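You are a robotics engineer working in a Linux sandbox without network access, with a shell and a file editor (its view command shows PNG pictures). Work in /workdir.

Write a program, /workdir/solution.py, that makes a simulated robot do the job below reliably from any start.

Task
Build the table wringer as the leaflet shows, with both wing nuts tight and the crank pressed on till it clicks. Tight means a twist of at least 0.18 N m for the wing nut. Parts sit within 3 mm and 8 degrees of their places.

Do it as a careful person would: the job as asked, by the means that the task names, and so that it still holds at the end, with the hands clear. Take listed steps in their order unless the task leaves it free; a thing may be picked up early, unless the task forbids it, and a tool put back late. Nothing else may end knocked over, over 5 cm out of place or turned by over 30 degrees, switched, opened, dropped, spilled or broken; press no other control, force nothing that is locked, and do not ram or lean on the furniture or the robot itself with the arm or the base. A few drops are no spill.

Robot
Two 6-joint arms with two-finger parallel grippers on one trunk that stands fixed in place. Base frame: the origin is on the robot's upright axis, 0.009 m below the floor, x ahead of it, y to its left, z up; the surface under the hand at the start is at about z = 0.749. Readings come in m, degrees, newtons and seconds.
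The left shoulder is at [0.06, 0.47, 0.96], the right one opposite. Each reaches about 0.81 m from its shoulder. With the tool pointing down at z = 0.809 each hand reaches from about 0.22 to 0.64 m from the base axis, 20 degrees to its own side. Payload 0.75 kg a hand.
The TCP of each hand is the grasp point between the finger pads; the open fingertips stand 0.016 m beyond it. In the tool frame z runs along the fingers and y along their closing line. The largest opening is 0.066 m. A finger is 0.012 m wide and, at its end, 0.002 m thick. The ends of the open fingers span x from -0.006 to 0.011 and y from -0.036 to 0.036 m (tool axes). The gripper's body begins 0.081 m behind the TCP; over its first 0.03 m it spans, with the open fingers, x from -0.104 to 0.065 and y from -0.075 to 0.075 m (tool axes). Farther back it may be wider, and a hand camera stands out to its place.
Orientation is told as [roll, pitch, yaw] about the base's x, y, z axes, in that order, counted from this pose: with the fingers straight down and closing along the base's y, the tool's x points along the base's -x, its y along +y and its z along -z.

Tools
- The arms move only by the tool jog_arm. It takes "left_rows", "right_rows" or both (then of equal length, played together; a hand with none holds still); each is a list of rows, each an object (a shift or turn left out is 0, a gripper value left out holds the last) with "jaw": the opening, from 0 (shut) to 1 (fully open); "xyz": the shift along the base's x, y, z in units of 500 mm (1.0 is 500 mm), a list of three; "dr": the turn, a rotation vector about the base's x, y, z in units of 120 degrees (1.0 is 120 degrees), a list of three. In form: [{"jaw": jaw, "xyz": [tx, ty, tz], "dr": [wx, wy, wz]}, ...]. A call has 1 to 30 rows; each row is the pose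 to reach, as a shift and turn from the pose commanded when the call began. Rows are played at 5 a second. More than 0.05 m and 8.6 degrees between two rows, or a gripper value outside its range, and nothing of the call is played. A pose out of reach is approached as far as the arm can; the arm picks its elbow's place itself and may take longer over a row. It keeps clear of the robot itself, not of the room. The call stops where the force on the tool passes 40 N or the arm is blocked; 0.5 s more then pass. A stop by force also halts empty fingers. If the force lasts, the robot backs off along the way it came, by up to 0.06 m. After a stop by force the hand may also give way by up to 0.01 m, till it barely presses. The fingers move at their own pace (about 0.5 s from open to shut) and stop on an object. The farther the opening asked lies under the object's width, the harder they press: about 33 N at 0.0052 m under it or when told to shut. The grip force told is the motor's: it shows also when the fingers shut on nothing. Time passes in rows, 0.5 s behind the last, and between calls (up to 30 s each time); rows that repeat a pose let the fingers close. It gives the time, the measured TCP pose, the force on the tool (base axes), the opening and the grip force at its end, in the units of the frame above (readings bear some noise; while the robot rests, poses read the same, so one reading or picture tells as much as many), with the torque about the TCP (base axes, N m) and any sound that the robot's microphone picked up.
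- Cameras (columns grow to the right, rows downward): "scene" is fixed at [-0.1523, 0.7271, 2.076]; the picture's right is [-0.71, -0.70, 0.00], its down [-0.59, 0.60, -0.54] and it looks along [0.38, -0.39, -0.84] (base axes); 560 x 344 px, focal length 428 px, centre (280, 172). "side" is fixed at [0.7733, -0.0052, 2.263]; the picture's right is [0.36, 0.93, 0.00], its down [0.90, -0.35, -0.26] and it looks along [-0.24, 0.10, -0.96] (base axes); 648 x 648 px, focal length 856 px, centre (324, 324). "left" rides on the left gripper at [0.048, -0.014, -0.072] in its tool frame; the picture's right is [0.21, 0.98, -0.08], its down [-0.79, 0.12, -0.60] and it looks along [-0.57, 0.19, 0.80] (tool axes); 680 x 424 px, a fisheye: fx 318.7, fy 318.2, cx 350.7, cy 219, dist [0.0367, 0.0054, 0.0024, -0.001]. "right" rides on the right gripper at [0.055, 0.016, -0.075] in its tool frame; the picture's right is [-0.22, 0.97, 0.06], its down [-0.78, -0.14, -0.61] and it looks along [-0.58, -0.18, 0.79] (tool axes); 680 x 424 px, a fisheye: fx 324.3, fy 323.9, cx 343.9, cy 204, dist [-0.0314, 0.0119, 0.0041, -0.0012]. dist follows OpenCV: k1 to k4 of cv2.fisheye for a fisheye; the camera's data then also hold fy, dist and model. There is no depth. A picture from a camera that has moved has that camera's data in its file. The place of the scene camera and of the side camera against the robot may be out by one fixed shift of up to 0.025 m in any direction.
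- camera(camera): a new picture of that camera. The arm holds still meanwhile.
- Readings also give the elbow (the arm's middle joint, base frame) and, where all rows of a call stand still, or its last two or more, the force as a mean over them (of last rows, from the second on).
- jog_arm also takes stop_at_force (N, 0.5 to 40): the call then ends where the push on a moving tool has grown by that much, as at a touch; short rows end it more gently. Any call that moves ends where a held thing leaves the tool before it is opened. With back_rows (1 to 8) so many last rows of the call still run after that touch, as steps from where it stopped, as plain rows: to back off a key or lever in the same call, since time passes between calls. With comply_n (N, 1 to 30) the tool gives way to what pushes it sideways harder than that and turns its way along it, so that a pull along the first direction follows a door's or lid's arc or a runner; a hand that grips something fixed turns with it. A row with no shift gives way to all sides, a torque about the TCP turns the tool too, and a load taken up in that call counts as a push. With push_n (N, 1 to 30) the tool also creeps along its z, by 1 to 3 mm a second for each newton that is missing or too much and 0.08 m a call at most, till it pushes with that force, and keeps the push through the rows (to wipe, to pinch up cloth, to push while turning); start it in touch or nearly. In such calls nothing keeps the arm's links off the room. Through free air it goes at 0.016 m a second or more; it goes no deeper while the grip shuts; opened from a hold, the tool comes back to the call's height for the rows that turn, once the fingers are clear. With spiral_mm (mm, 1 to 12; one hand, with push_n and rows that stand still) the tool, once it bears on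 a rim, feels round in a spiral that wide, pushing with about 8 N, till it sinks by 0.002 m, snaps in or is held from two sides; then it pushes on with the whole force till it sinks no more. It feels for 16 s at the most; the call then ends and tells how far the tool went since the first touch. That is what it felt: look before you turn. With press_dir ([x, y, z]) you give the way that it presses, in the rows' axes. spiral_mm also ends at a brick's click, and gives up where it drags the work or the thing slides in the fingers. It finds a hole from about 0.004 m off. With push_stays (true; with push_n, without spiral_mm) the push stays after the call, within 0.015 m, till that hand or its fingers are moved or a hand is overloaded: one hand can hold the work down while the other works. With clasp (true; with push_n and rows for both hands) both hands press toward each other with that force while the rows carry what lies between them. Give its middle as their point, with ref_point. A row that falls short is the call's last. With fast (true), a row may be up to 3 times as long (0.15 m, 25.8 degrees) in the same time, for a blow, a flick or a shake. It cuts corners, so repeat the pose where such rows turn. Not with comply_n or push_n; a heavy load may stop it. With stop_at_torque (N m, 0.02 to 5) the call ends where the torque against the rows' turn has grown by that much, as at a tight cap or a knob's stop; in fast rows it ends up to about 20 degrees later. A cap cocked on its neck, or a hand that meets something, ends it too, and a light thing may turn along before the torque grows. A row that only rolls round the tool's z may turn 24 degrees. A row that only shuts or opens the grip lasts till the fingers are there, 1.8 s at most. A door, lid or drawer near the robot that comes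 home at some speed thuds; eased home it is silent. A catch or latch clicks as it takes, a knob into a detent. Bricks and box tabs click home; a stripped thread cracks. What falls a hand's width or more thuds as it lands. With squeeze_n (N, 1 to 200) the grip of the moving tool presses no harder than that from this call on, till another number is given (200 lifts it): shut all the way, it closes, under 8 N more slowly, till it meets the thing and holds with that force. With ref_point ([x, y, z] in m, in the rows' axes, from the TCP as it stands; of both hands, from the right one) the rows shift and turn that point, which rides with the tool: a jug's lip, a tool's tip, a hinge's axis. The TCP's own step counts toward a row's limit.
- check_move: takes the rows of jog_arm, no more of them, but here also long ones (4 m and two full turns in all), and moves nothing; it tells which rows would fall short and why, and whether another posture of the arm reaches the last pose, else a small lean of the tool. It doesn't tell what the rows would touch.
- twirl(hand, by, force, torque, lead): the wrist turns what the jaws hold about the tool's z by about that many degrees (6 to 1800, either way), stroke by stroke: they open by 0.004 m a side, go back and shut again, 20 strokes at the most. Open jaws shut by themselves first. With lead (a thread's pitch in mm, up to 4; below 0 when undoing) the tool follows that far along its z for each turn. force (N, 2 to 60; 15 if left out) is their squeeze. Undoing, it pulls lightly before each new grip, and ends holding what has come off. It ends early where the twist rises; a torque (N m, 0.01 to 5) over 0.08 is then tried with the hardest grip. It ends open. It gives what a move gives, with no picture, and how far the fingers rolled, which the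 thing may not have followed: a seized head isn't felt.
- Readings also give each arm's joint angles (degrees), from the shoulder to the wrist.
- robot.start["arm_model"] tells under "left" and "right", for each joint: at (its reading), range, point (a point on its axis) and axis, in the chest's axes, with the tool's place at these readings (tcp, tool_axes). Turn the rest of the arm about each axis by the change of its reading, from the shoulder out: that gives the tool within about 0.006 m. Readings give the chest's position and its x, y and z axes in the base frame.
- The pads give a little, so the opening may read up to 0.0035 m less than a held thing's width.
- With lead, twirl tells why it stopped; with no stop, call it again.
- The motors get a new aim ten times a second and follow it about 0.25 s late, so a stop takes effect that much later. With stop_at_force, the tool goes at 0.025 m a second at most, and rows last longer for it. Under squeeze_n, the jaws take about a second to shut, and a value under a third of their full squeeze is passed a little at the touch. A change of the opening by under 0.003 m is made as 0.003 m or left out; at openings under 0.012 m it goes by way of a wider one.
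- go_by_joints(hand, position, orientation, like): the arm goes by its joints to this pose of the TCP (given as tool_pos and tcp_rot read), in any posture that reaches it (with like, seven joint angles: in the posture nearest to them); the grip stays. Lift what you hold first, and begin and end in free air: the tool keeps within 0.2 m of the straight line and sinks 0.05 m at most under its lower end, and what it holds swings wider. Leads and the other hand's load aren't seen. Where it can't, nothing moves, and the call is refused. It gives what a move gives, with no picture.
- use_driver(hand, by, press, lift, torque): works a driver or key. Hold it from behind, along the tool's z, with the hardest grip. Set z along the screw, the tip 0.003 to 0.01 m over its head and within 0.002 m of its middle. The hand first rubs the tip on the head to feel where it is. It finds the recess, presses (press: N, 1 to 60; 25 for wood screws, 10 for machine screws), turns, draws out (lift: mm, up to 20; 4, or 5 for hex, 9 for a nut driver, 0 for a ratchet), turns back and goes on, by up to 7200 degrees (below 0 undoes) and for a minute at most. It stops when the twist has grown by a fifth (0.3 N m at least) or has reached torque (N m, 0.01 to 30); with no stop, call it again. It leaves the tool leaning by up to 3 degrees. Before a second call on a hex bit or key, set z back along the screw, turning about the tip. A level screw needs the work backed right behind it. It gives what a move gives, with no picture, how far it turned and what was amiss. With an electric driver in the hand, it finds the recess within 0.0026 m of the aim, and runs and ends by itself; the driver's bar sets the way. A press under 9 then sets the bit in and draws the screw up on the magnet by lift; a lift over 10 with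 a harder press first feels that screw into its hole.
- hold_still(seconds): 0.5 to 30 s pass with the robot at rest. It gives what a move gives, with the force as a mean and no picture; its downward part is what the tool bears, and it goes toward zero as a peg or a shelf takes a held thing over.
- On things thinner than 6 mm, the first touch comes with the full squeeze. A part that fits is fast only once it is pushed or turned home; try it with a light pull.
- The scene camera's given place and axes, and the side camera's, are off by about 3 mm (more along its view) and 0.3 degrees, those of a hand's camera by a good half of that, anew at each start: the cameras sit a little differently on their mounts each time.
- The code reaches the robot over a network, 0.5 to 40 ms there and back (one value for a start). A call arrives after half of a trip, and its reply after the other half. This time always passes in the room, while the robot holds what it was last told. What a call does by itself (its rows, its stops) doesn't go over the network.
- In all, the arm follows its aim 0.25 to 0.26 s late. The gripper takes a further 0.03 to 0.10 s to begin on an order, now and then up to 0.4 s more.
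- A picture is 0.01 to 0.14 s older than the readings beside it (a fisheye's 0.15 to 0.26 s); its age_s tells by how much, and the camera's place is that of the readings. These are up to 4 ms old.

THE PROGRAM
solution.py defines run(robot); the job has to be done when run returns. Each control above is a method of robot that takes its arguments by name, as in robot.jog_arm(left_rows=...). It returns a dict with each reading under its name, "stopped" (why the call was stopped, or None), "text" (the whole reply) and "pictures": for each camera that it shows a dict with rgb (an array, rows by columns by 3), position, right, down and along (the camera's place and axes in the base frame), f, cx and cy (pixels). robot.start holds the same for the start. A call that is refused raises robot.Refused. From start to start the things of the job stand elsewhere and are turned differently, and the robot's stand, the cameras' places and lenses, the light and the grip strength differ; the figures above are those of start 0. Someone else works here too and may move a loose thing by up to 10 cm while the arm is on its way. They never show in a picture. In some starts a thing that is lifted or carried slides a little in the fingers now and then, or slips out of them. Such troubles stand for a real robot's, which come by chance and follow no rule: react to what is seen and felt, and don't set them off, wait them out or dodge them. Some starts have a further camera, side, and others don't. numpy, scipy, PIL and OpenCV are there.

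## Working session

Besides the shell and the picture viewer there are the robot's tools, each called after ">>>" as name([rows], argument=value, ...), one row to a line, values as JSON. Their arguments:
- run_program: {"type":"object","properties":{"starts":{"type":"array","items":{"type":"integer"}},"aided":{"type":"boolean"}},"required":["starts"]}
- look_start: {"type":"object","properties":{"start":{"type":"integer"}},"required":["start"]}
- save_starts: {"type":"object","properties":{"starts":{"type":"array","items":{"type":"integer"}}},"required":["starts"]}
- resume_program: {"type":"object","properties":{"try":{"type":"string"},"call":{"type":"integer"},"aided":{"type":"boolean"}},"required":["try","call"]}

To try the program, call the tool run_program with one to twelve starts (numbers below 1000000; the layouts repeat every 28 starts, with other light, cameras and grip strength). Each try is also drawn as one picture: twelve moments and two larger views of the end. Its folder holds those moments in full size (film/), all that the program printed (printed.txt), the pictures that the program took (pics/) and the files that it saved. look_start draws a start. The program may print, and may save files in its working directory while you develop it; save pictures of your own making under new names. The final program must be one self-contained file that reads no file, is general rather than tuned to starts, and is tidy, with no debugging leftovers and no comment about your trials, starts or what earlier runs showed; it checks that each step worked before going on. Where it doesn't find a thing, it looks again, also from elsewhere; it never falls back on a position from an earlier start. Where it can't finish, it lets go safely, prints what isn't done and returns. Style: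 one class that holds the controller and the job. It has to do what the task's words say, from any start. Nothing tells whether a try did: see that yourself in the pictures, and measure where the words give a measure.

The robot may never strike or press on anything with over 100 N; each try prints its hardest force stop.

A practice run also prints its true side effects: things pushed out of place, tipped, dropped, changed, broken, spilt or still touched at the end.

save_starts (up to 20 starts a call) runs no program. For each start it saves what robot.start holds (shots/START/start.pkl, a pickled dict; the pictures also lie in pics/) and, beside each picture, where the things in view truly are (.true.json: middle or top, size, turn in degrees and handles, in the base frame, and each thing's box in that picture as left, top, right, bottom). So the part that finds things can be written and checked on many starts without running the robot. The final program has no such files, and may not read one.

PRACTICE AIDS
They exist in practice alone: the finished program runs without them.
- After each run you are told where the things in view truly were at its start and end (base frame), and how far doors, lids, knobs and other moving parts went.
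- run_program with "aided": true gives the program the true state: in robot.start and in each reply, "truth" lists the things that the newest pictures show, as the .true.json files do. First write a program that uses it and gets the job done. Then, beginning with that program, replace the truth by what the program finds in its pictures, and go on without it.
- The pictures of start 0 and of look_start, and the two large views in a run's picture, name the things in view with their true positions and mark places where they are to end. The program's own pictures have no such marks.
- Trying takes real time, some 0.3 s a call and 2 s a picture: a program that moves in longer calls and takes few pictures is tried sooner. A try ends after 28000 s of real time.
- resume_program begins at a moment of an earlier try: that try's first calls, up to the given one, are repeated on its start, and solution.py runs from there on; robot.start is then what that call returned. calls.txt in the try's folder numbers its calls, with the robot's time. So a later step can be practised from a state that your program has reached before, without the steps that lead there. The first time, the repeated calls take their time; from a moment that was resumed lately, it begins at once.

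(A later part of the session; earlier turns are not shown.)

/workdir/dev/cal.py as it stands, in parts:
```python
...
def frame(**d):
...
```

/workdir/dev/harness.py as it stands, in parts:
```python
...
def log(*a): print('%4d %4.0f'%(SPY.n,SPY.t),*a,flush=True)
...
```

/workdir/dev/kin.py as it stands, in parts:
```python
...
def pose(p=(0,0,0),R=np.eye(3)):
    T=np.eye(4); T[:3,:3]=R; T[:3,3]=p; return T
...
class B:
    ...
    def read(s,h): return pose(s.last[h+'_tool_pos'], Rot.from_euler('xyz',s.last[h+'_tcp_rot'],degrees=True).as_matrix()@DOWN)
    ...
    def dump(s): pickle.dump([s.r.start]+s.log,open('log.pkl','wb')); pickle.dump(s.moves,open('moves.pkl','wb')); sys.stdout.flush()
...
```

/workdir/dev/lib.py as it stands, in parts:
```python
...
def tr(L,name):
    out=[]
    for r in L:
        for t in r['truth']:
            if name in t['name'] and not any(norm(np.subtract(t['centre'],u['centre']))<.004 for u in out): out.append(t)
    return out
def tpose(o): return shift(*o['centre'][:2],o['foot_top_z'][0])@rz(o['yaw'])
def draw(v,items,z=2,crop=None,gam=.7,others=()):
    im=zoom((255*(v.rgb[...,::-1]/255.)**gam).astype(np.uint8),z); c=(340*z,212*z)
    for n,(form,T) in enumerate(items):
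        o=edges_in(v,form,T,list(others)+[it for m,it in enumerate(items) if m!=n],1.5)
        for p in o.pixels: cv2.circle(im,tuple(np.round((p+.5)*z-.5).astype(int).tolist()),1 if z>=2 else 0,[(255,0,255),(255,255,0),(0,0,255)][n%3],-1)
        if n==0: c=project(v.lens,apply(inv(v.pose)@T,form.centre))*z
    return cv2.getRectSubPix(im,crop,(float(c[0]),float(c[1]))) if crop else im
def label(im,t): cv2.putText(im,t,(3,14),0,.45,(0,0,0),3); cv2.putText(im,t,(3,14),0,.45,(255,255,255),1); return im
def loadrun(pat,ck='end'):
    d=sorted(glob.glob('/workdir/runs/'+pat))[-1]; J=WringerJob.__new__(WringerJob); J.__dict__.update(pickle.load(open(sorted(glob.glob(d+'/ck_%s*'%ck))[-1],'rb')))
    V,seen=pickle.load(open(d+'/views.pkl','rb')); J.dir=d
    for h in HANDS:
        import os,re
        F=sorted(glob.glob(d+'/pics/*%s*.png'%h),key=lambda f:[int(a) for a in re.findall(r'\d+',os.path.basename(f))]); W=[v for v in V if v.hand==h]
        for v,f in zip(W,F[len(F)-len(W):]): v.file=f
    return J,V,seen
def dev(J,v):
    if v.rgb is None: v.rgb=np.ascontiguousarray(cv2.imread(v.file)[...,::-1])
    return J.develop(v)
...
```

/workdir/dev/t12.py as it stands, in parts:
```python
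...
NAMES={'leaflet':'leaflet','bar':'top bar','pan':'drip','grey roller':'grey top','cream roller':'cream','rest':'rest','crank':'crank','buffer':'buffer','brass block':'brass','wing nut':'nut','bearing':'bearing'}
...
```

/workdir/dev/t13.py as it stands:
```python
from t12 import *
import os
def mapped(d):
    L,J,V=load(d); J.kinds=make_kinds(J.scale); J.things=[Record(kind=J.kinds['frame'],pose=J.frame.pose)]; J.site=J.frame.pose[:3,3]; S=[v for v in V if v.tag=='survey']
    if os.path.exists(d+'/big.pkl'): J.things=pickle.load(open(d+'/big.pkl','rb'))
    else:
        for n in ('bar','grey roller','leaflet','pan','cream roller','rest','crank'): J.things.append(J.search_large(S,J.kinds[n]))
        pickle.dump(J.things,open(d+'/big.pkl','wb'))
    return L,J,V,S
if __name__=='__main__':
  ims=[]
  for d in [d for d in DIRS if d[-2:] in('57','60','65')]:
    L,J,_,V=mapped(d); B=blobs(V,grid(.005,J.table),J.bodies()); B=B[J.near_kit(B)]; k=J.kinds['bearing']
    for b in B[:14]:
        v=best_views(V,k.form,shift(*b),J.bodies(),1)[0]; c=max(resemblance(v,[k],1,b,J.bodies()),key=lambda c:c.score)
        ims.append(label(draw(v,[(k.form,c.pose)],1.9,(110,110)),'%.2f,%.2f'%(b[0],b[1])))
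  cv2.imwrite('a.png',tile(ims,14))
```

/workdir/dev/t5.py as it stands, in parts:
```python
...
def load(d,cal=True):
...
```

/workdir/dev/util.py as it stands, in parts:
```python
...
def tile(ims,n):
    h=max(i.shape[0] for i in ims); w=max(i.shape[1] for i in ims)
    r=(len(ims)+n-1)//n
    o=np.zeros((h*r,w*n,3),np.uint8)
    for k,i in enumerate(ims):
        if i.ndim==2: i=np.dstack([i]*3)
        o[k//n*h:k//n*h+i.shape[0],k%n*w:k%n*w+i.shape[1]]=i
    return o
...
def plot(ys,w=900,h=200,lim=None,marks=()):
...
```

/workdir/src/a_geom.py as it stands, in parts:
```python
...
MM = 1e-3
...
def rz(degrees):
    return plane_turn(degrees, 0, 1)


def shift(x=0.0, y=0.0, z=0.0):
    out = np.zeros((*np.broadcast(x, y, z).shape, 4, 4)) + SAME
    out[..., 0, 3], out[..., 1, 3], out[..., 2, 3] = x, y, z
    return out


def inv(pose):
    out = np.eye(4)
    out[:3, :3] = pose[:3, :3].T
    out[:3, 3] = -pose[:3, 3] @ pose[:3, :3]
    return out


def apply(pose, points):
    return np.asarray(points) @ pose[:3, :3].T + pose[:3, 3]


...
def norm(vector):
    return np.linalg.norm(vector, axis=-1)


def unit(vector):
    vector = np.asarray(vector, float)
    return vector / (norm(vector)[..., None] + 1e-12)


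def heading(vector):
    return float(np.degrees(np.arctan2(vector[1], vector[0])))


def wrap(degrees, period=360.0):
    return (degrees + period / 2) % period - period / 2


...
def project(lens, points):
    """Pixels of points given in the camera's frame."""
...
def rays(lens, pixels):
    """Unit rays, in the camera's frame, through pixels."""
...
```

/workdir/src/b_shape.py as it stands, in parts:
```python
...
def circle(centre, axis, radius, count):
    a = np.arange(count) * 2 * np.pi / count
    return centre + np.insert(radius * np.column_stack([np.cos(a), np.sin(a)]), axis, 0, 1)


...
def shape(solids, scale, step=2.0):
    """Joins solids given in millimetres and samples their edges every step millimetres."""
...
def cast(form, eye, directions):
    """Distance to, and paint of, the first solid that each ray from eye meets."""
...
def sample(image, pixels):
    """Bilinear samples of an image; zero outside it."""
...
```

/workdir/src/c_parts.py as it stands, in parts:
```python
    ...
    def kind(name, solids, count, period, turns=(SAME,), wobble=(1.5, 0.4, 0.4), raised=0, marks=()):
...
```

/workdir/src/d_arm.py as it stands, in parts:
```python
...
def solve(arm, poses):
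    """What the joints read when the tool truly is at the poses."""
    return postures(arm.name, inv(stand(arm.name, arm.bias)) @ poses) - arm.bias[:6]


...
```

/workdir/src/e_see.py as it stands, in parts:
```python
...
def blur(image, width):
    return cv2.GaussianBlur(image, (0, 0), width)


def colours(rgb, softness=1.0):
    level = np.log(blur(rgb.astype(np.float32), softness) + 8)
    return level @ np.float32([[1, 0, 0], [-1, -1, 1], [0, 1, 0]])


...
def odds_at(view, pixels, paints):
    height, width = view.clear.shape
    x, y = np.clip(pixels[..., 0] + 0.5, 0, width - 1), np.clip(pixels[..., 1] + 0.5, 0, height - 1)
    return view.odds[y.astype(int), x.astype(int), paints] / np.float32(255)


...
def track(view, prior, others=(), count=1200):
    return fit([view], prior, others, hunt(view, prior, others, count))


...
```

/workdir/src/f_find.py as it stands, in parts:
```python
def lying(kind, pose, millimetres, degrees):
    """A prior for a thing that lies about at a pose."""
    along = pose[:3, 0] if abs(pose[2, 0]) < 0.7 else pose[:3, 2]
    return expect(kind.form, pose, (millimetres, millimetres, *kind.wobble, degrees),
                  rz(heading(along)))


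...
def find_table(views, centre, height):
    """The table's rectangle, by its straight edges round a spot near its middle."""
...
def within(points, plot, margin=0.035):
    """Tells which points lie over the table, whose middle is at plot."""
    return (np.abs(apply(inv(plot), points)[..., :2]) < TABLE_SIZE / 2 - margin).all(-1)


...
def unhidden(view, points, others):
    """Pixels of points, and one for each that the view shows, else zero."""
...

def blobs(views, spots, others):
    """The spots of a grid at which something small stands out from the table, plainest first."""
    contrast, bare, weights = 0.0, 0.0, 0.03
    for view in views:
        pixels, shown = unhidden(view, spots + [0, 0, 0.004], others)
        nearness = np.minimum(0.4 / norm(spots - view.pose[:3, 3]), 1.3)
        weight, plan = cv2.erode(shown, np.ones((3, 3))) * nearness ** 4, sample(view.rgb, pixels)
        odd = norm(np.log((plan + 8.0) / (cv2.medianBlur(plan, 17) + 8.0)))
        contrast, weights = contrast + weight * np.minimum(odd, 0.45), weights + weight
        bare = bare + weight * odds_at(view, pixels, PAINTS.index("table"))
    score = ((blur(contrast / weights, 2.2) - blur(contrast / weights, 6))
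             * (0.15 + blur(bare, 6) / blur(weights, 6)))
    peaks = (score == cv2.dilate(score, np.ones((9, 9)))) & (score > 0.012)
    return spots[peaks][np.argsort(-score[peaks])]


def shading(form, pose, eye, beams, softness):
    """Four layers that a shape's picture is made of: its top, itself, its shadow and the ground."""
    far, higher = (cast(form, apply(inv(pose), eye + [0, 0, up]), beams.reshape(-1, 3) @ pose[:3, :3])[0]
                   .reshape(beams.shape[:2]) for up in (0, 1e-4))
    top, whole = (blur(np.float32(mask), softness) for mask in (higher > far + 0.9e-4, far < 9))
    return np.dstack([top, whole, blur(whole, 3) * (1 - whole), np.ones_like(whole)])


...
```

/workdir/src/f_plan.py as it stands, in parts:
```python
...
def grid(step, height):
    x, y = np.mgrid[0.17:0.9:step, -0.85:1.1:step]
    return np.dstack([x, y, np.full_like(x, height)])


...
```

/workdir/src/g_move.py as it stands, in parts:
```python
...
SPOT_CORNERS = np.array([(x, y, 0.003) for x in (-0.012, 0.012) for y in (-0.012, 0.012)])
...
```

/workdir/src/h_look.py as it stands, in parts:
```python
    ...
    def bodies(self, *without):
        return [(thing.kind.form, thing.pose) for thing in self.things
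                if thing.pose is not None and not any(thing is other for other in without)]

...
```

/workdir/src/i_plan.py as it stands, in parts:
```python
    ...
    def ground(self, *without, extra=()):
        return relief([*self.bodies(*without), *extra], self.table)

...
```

View /workdir/dev/a.png

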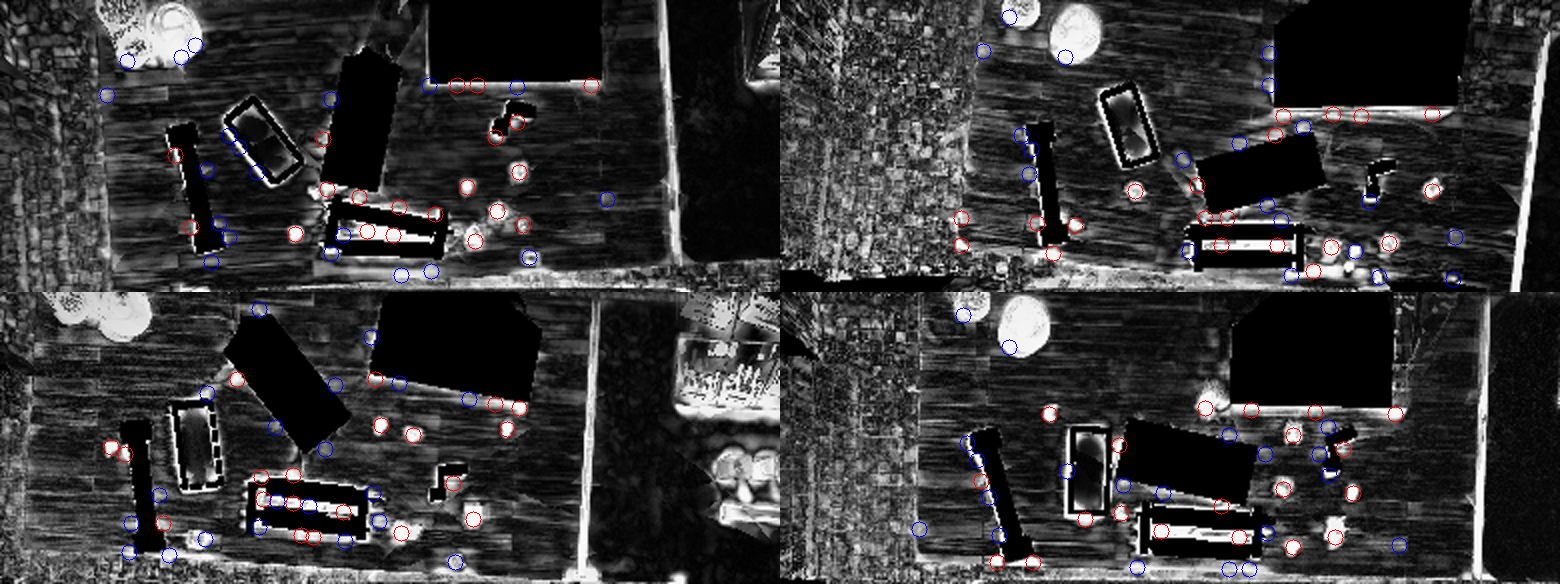

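```bash
cd /workdir && python - <<'E'
p='src/f_find.py'; s=open(p).read()
i=s.index('def blobs('); j=s.index('def shading(')
s=s[:i]+'''def busy_spots(views, spots, plot, others):
    """The spots of a grid that show edges running all ways, as small parts do; plainest first."""
    total, weights = 0.0, 0.02
    for view in views:
        height, width = view.clear.shape
        beams = rays(view.lens, np.dstack(np.meshgrid(np.arange(1.5, width, 4), np.arange(1.5, height, 4))))
        beams, eye = beams @ view.pose[:3, :3].T, view.pose[:3, 3]
        floor = eye + beams * (plot[2, 3] - eye[2]) / np.minimum(beams[..., 2:], -0.05)
        free = unhidden(view, floor, others)[1] * within(floor, plot, 0)
        free = cv2.erode(cv2.resize(free, (width, height)), np.ones((7, 7))) > 0.9
        image = np.log(blur(view.rgb.astype(np.float32), 1) + 20)
        gy, gx = np.gradient(image, axis=(0, 1))
        gain = free / (norm(gx) ** 2 + norm(gy) ** 2 + 0.008)
        size = 0.011 * view.lens.fx / (eye[2] - plot[2, 3] + 0.05)
        xx, yy, xy = (blur((a * b).sum(2) * gain, size) for a, b in ((gx, gx), (gy, gy), (gx, gy)))
        pixels, shown = unhidden(view, spots + [0, 0, 0.01], others)
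        weight = blur(shown, 1.5) ** 2 * (0.4 / norm(spots - eye)) ** 4
        total = total + weight * sample(xx + yy - np.hypot(xx - yy, 2 * xy), pixels)
        weights = weights + weight
    score = total / weights
    peaks = (score == cv2.dilate(score, np.ones((9, 9)))) & (score > 0.02)
    return spots[peaks][np.argsort(-score[peaks])]


'''+s[j:]
open(p,'w').write(s)
E
cd dev; cat > t16.py <<'E'
from lib import *
for s in range(28,40)[int(sys.argv[1])::2]:
    J,V,seen=loadrun('016_start%d'%s); S=[dev(J,v) for v in V[:14]]; T=seen[0][1]; d=J.frame.pose[:2,3]-[o for o in T if 'frame' in o['name']][0]['centre'][:2]; t0=time.time()
    B=busy_spots(S,grid(.005,J.table),J.plot,[(t.kind.form,t.pose) for t in J.things if not getattr(t.kind,'small',0)])
    print(s,len(B),' '.join('%s%d:%.0f'%(o['name'][:2],e.argmin(),e.min()*1e3) for o in T if max(o['size'])<.06 for e in [norm(B[:,:2]-d-o['centre'][:2])]),'%.1fs'%(time.time()-t0))
E
./par t16.py
```

```text
28 56 wo3:4 wo5:8 br6:14 br2:10 re0:1 re1:7 wi7:8 wi4:4 0.9s
30 68 wo5:11 wo3:2 br1:3 br2:7 re4:1 re0:1 wi7:6 wi6:4 0.9s
32 69 wo1:14 wo9:10 br5:11 br0:7 re4:4 re2:2 wi8:5 wi3:11 0.9s
34 68 wo4:14 wo5:14 br0:11 br3:18 re2:4 re1:6 wi6:9 wi7:5 1.0s
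36 72 wo8:12 wo5:10 br0:5 br1:5 re3:3 re4:8 wi9:4 wi6:5 0.9s
38 55 wo6:7 wo5:17 br2:2 br1:11 re0:2 re3:1 wi4:1 wi7:2 1.0s
29 68 wo3:14 wo6:6 br1:9 br0:6 re4:6 re2:8 wi7:7 wi5:5 0.9s
31 78 wo5:11 wo7:12 br1:11 br2:7 re3:9 re0:1 wi4:1 wi8:9 0.9s
33 55 wo6:6 wo4:11 br3:3 br0:3 re1:1 re2:4 wi7:1 wi5:7 0.9s
35 53 wo5:15 wo6:6 br0:4 br1:4 re2:1 re3:3 wi9:6 wi8:7 0.9s
37 61 wo9:19 wo2:16 br4:12 br0:11 re1:10 re5:7 wi8:9 wi7:7 0.9s
39 78 wo5:8 wo6:12 br4:8 br3:10 re0:3 re1:2 wi7:6 wi2:8 1.0s
```

```bash
cd /workdir && python - <<'E'
p='src/f_find.py'; s=open(p).read()
i=s.index('def shading(')
s=s[:i]+'''def shading(form, pose, eye, beams):
    """Four layers that a shape's picture is made of: its top, itself, its shadow and the ground."""
    beams, size = beams.reshape(-1, 3) @ pose[:3, :3], beams.shape[:2]
    far, higher = (cast(form, apply(inv(pose), eye + [0, 0, up]), beams)[0].reshape(size)
                   for up in (0, 1e-4))
    top, whole = (blur(np.float32(mask), 0.8) for mask in (higher > far + 0.9e-4, far < 9))
    return np.array([top, whole, blur(whole, 3) * (1 - whole), np.ones_like(whole)])


def resemblance(view, kinds, lies, spot, others):
    """How much of what a view shows round a spot each small kind explains, in each lie and yaw."""
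    size, slide, step = 38, 13, 1.7 * MM
    eye, centre, wide = view.pose[:3, 3], spot + [0, 0, 0.012], (size + 2 * slide,) * 2
    across = unit(np.cross(centre - eye, [1, 0, 0]))
    axes = np.array([across, np.cross(unit(centre - eye), across)]) * step
    beams = unit(centre + (np.dstack(np.indices(wide)) - (wide[0] - 1) / 2) @ axes - eye)
    pixels, weight = unhidden(view, eye + beams * (spot[2] - eye[2]) / beams[..., 2:], others)
    weight = cv2.erode(weight, np.ones((3, 3)))
    patch = np.moveaxis(sample(colours(view.rgb, 1.2), pixels) * [3, 3, 1], 2, 0)
    patch -= (patch * weight).sum((1, 2), keepdims=True) / (weight.sum() + 1e-6)

    def slid(layers, images):
        sums = np.fft.irfft2(np.fft.rfft2(layers, wide).conj() * np.fft.rfft2(images * weight))
        return np.moveaxis(sums[..., :2 * slide + 1, :2 * slide + 1], (-2, -1), (0, 1))

    variance = slid(np.ones((size, size)), np.square(patch).sum(0)) + 0.004 * size ** 2
    finds = []
    for kind, lie in ((kind, lie) for kind in kinds for lie in kind.lies[:lies]):
        odds = odds_at(view, pixels, kind.form.paints[0])
        period = kind.period if abs(lie[2, 2]) > 0.99 else 360
        for yaw in range(0, period * int((weight * odds).sum() > 15), 15):
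            pose = shift(*spot) @ rz(yaw) @ lie
            layers = shading(kind.form, pose, eye, beams[slide:-slide, slide:-slide])
            shared = slid(layers[:, None], patch)
            factors = np.linalg.solve(slid(layers[:, None] * layers, 1) + np.eye(4), shared)
            score = ((factors * shared).sum((2, 3)) / variance
                     * np.sqrt(0.01 + np.abs(slid(layers[1], odds)) / layers[1].sum()))
            beam = centre + (np.array(divmod(score.argmax(), 2 * slide + 1)) - slide) @ axes - eye
            place = eye + beam * (centre[2] - eye[2]) / beam[2]
            finds.append(Record(kind=kind, pose=shift(*(place - centre)) @ pose, score=score.max()))
    return sorted(finds, key=lambda found: -found.score)


def identify(view, kinds, lies, spot, others):
    """The small things that may lie near a spot of a close view, the likeliest first."""
    guesses, finds = resemblance(view, kinds, lies, spot, others), []
    for kind in kinds:
        for guess in [guess for guess in guesses if guess.kind is kind][:2 + lies]:
            if guess.score > 0.4 * guesses[0].score:
                found = track(view, lying(kind, guess.pose, 2, 7), others, 300)
                finds.append(Record(kind=kind, pose=found.pose, a=guess.score, b=found.score, score=found.score * guess.score ** 0.5))
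    return sorted(finds, key=lambda found: -found.score)
'''
open(p,'w').write(s)
E
cd dev; cat > t17.py <<'E'
from t13 import *
R=[]
for d in [d for d in DIRS if '010' in d][int(sys.argv[1])::2]:
    L,J,V,S=mapped(d); G=J.frame.pose@inv(tpose(tr(L,'frame')[0])); K=[k for k in J.kinds.values() if k.small]; rng=np.random.default_rng(0); t0=time.time(); n=0
    P=find_table(S,J.frame.pose[:3,3],J.table); B=busy_spots(S,grid(.005,J.table),P,J.bodies())[:16]
    TT=[(k.name,o) for k in K for o in tr(L,NAMES[k.name]) if 'caddy' not in o['name']]
    for b in B:
        e,name,o=min([(norm((apply(G,o['centre'])-b)[:2]),nm,o) for nm,o in TT],key=lambda a:a[0])
        if .02<e<.06: continue
        for v in [v for v in V if norm(v.pose[:3,3]-b)<.28 and unhidden(v,b+SPOT_CORNERS*[2.2,2.2,5],J.bodies())[1].mean()>(.9 if e<.02 else .4)][:2]:
            F=identify(v,K,1,b,J.bodies()); n+=1
            if F: R.append((name if e<.02 else None,[(f.kind.name,f.a,f.b,wrap(heading(f.pose[:3,1])-90-o['yaw'],f.kind.period if 'nut' not in name else 360)) for f in F],draw(v,[(F[0].kind.form,F[0].pose)],1.4,(130,130))))
    print(d[-2:],n,'%.1f'%((time.time()-t0)/n),end='; ')
pickle.dump(R,open('/tmp/id%s.pkl'%sys.argv[1],'wb'))
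E
./par t17.py; cat > t18.py <<'E'
from lib import *
R=sum([pickle.load(open('/tmp/id%d.pkl'%i,'rb')) for i in (0,1)],[]); ims=[]
sc=lambda f:f[2]*f[1]**.5
for n in ('buffer','brass block','bearing','wing nut',None):
    X=[r for r in R if r[0]==n]; print(n,len(X),np.percentile([sc(r[1][0]) for r in X],[0,5,25,50,90,100]),np.percentile([r[1][0][2] for r in X],[0,5,25,50,90,100]))
    for r in X:
        f=r[1][0]
        if n and (f[0]!=n or sc(f)<.22 or n!='buffer' and abs(f[3])>8) or not n and sc(f)>.17: ims.append(label(r[2],'%s>%s %.0f %.0f %.0f'%(str(n)[:2],f[0][:2],f[1]*100,f[2]*100,f[3])))
cv2.imwrite('a.png',tile(ims,10))
E
python t18.py
```

```text
57 10 0.4; 62 8 0.5; 70 12 0.4; 74 8 0.5; 78 14 0.4; 83 8 0.4; 60 14 0.4; 65 8 0.5; 71 12 0.4; 75 9 0.5; 80 9 0.4; buffer 28 [0.36 0.38 0.46 0.51 0.6  0.62] [0.38 0.41 0.5  0.55 0.65 0.66]
brass block 22 [0.29 0.3  0.38 0.4  0.47 0.49] [0.34 0.37 0.43 0.45 0.52 0.54]
bearing 23 [0.08 0.24 0.27 0.29 0.4  0.49] [0.15 0.34 0.35 0.39 0.46 0.54]
wing nut 27 [0.06 0.1  0.18 0.22 0.26 0.28] [0.09 0.17 0.27 0.3  0.34 0.36]
None 12 [0.02 0.02 0.05 0.06 0.08 0.09] [0.03 0.04 0.07 0.11 0.12 0.14]
```

View /workdir/dev/a.png

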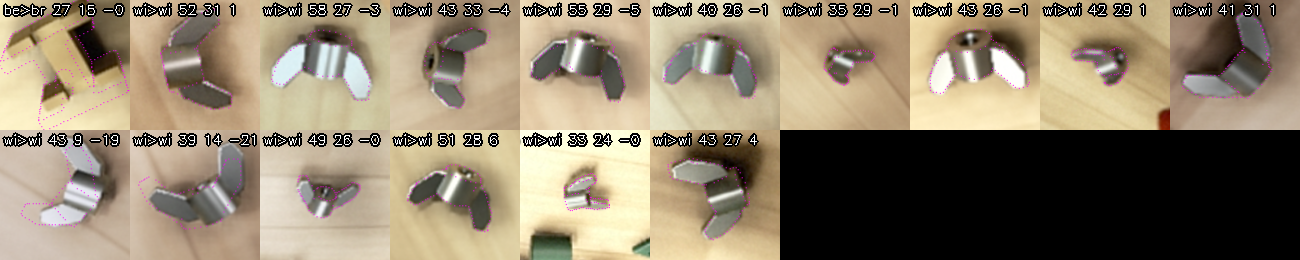

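```bash
cd /workdir/dev; cat > t16.py <<'E'
from t13 import *
ims=[]
for d in [d for d in DIRS if '010' in d]:
    L,J,V,S=mapped(d); G=J.frame.pose@inv(tpose(tr(L,'frame')[0])); k=J.kinds['wing nut']
    for o in tr(L,'nut'):
        b=apply(G,o['centre']); b[2]=J.table
        for v in V:
            e=v.pose[:3,3]-b
            if norm(e)<.2 and unit(e)[2]>.85:
                F=identify(v,[k],1,b,J.bodies())
                if F and F[0].score>.17:
                    z,y=np.mgrid[25:-3:-.1,-22:22:.1]; P=np.dstack([0*y-1.5,y,z])*J.scale*MM
                    im=np.ascontiguousarray(sample(v.rgb,project(v.lens,apply(inv(v.pose)@F[0].pose,P)))[...,::-1]); ims.append(im); print('%.0f'%np.degrees(np.arcsin(F[0].pose[2,2])),end=' ')
g=np.mean([norm(np.dstack(np.gradient(blur(np.log(i+20.),3),axis=(0,1)))) for i in ims],0); g=g+g[:,::-1]; ims=[np.dstack([np.uint8(255*g/g.max())]*3)]+ims[:5]
for im in ims:
    for a in range(-20,21,5):
        for c in range(0,25,5): cv2.circle(im,((a+22)*10,(25-c)*10),1,(0,0,255),-1)
    cv2.polylines(im,[np.int32([((a+22)*10,(25-c)*10) for a,c in [(7, 1), (16.5, 12), (18, 20), (13.7, 21), (5.6, 10.5)]])],True,(255,0,255),1)
cv2.imwrite('a.png',tile(ims,3))
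E
python t16.py
```

```text
-6 -5 -6 -6 -5 -6 -5 -5 -6 -4 -3 -5 -5 -6 -4 -6 -4 -4 -5 
```

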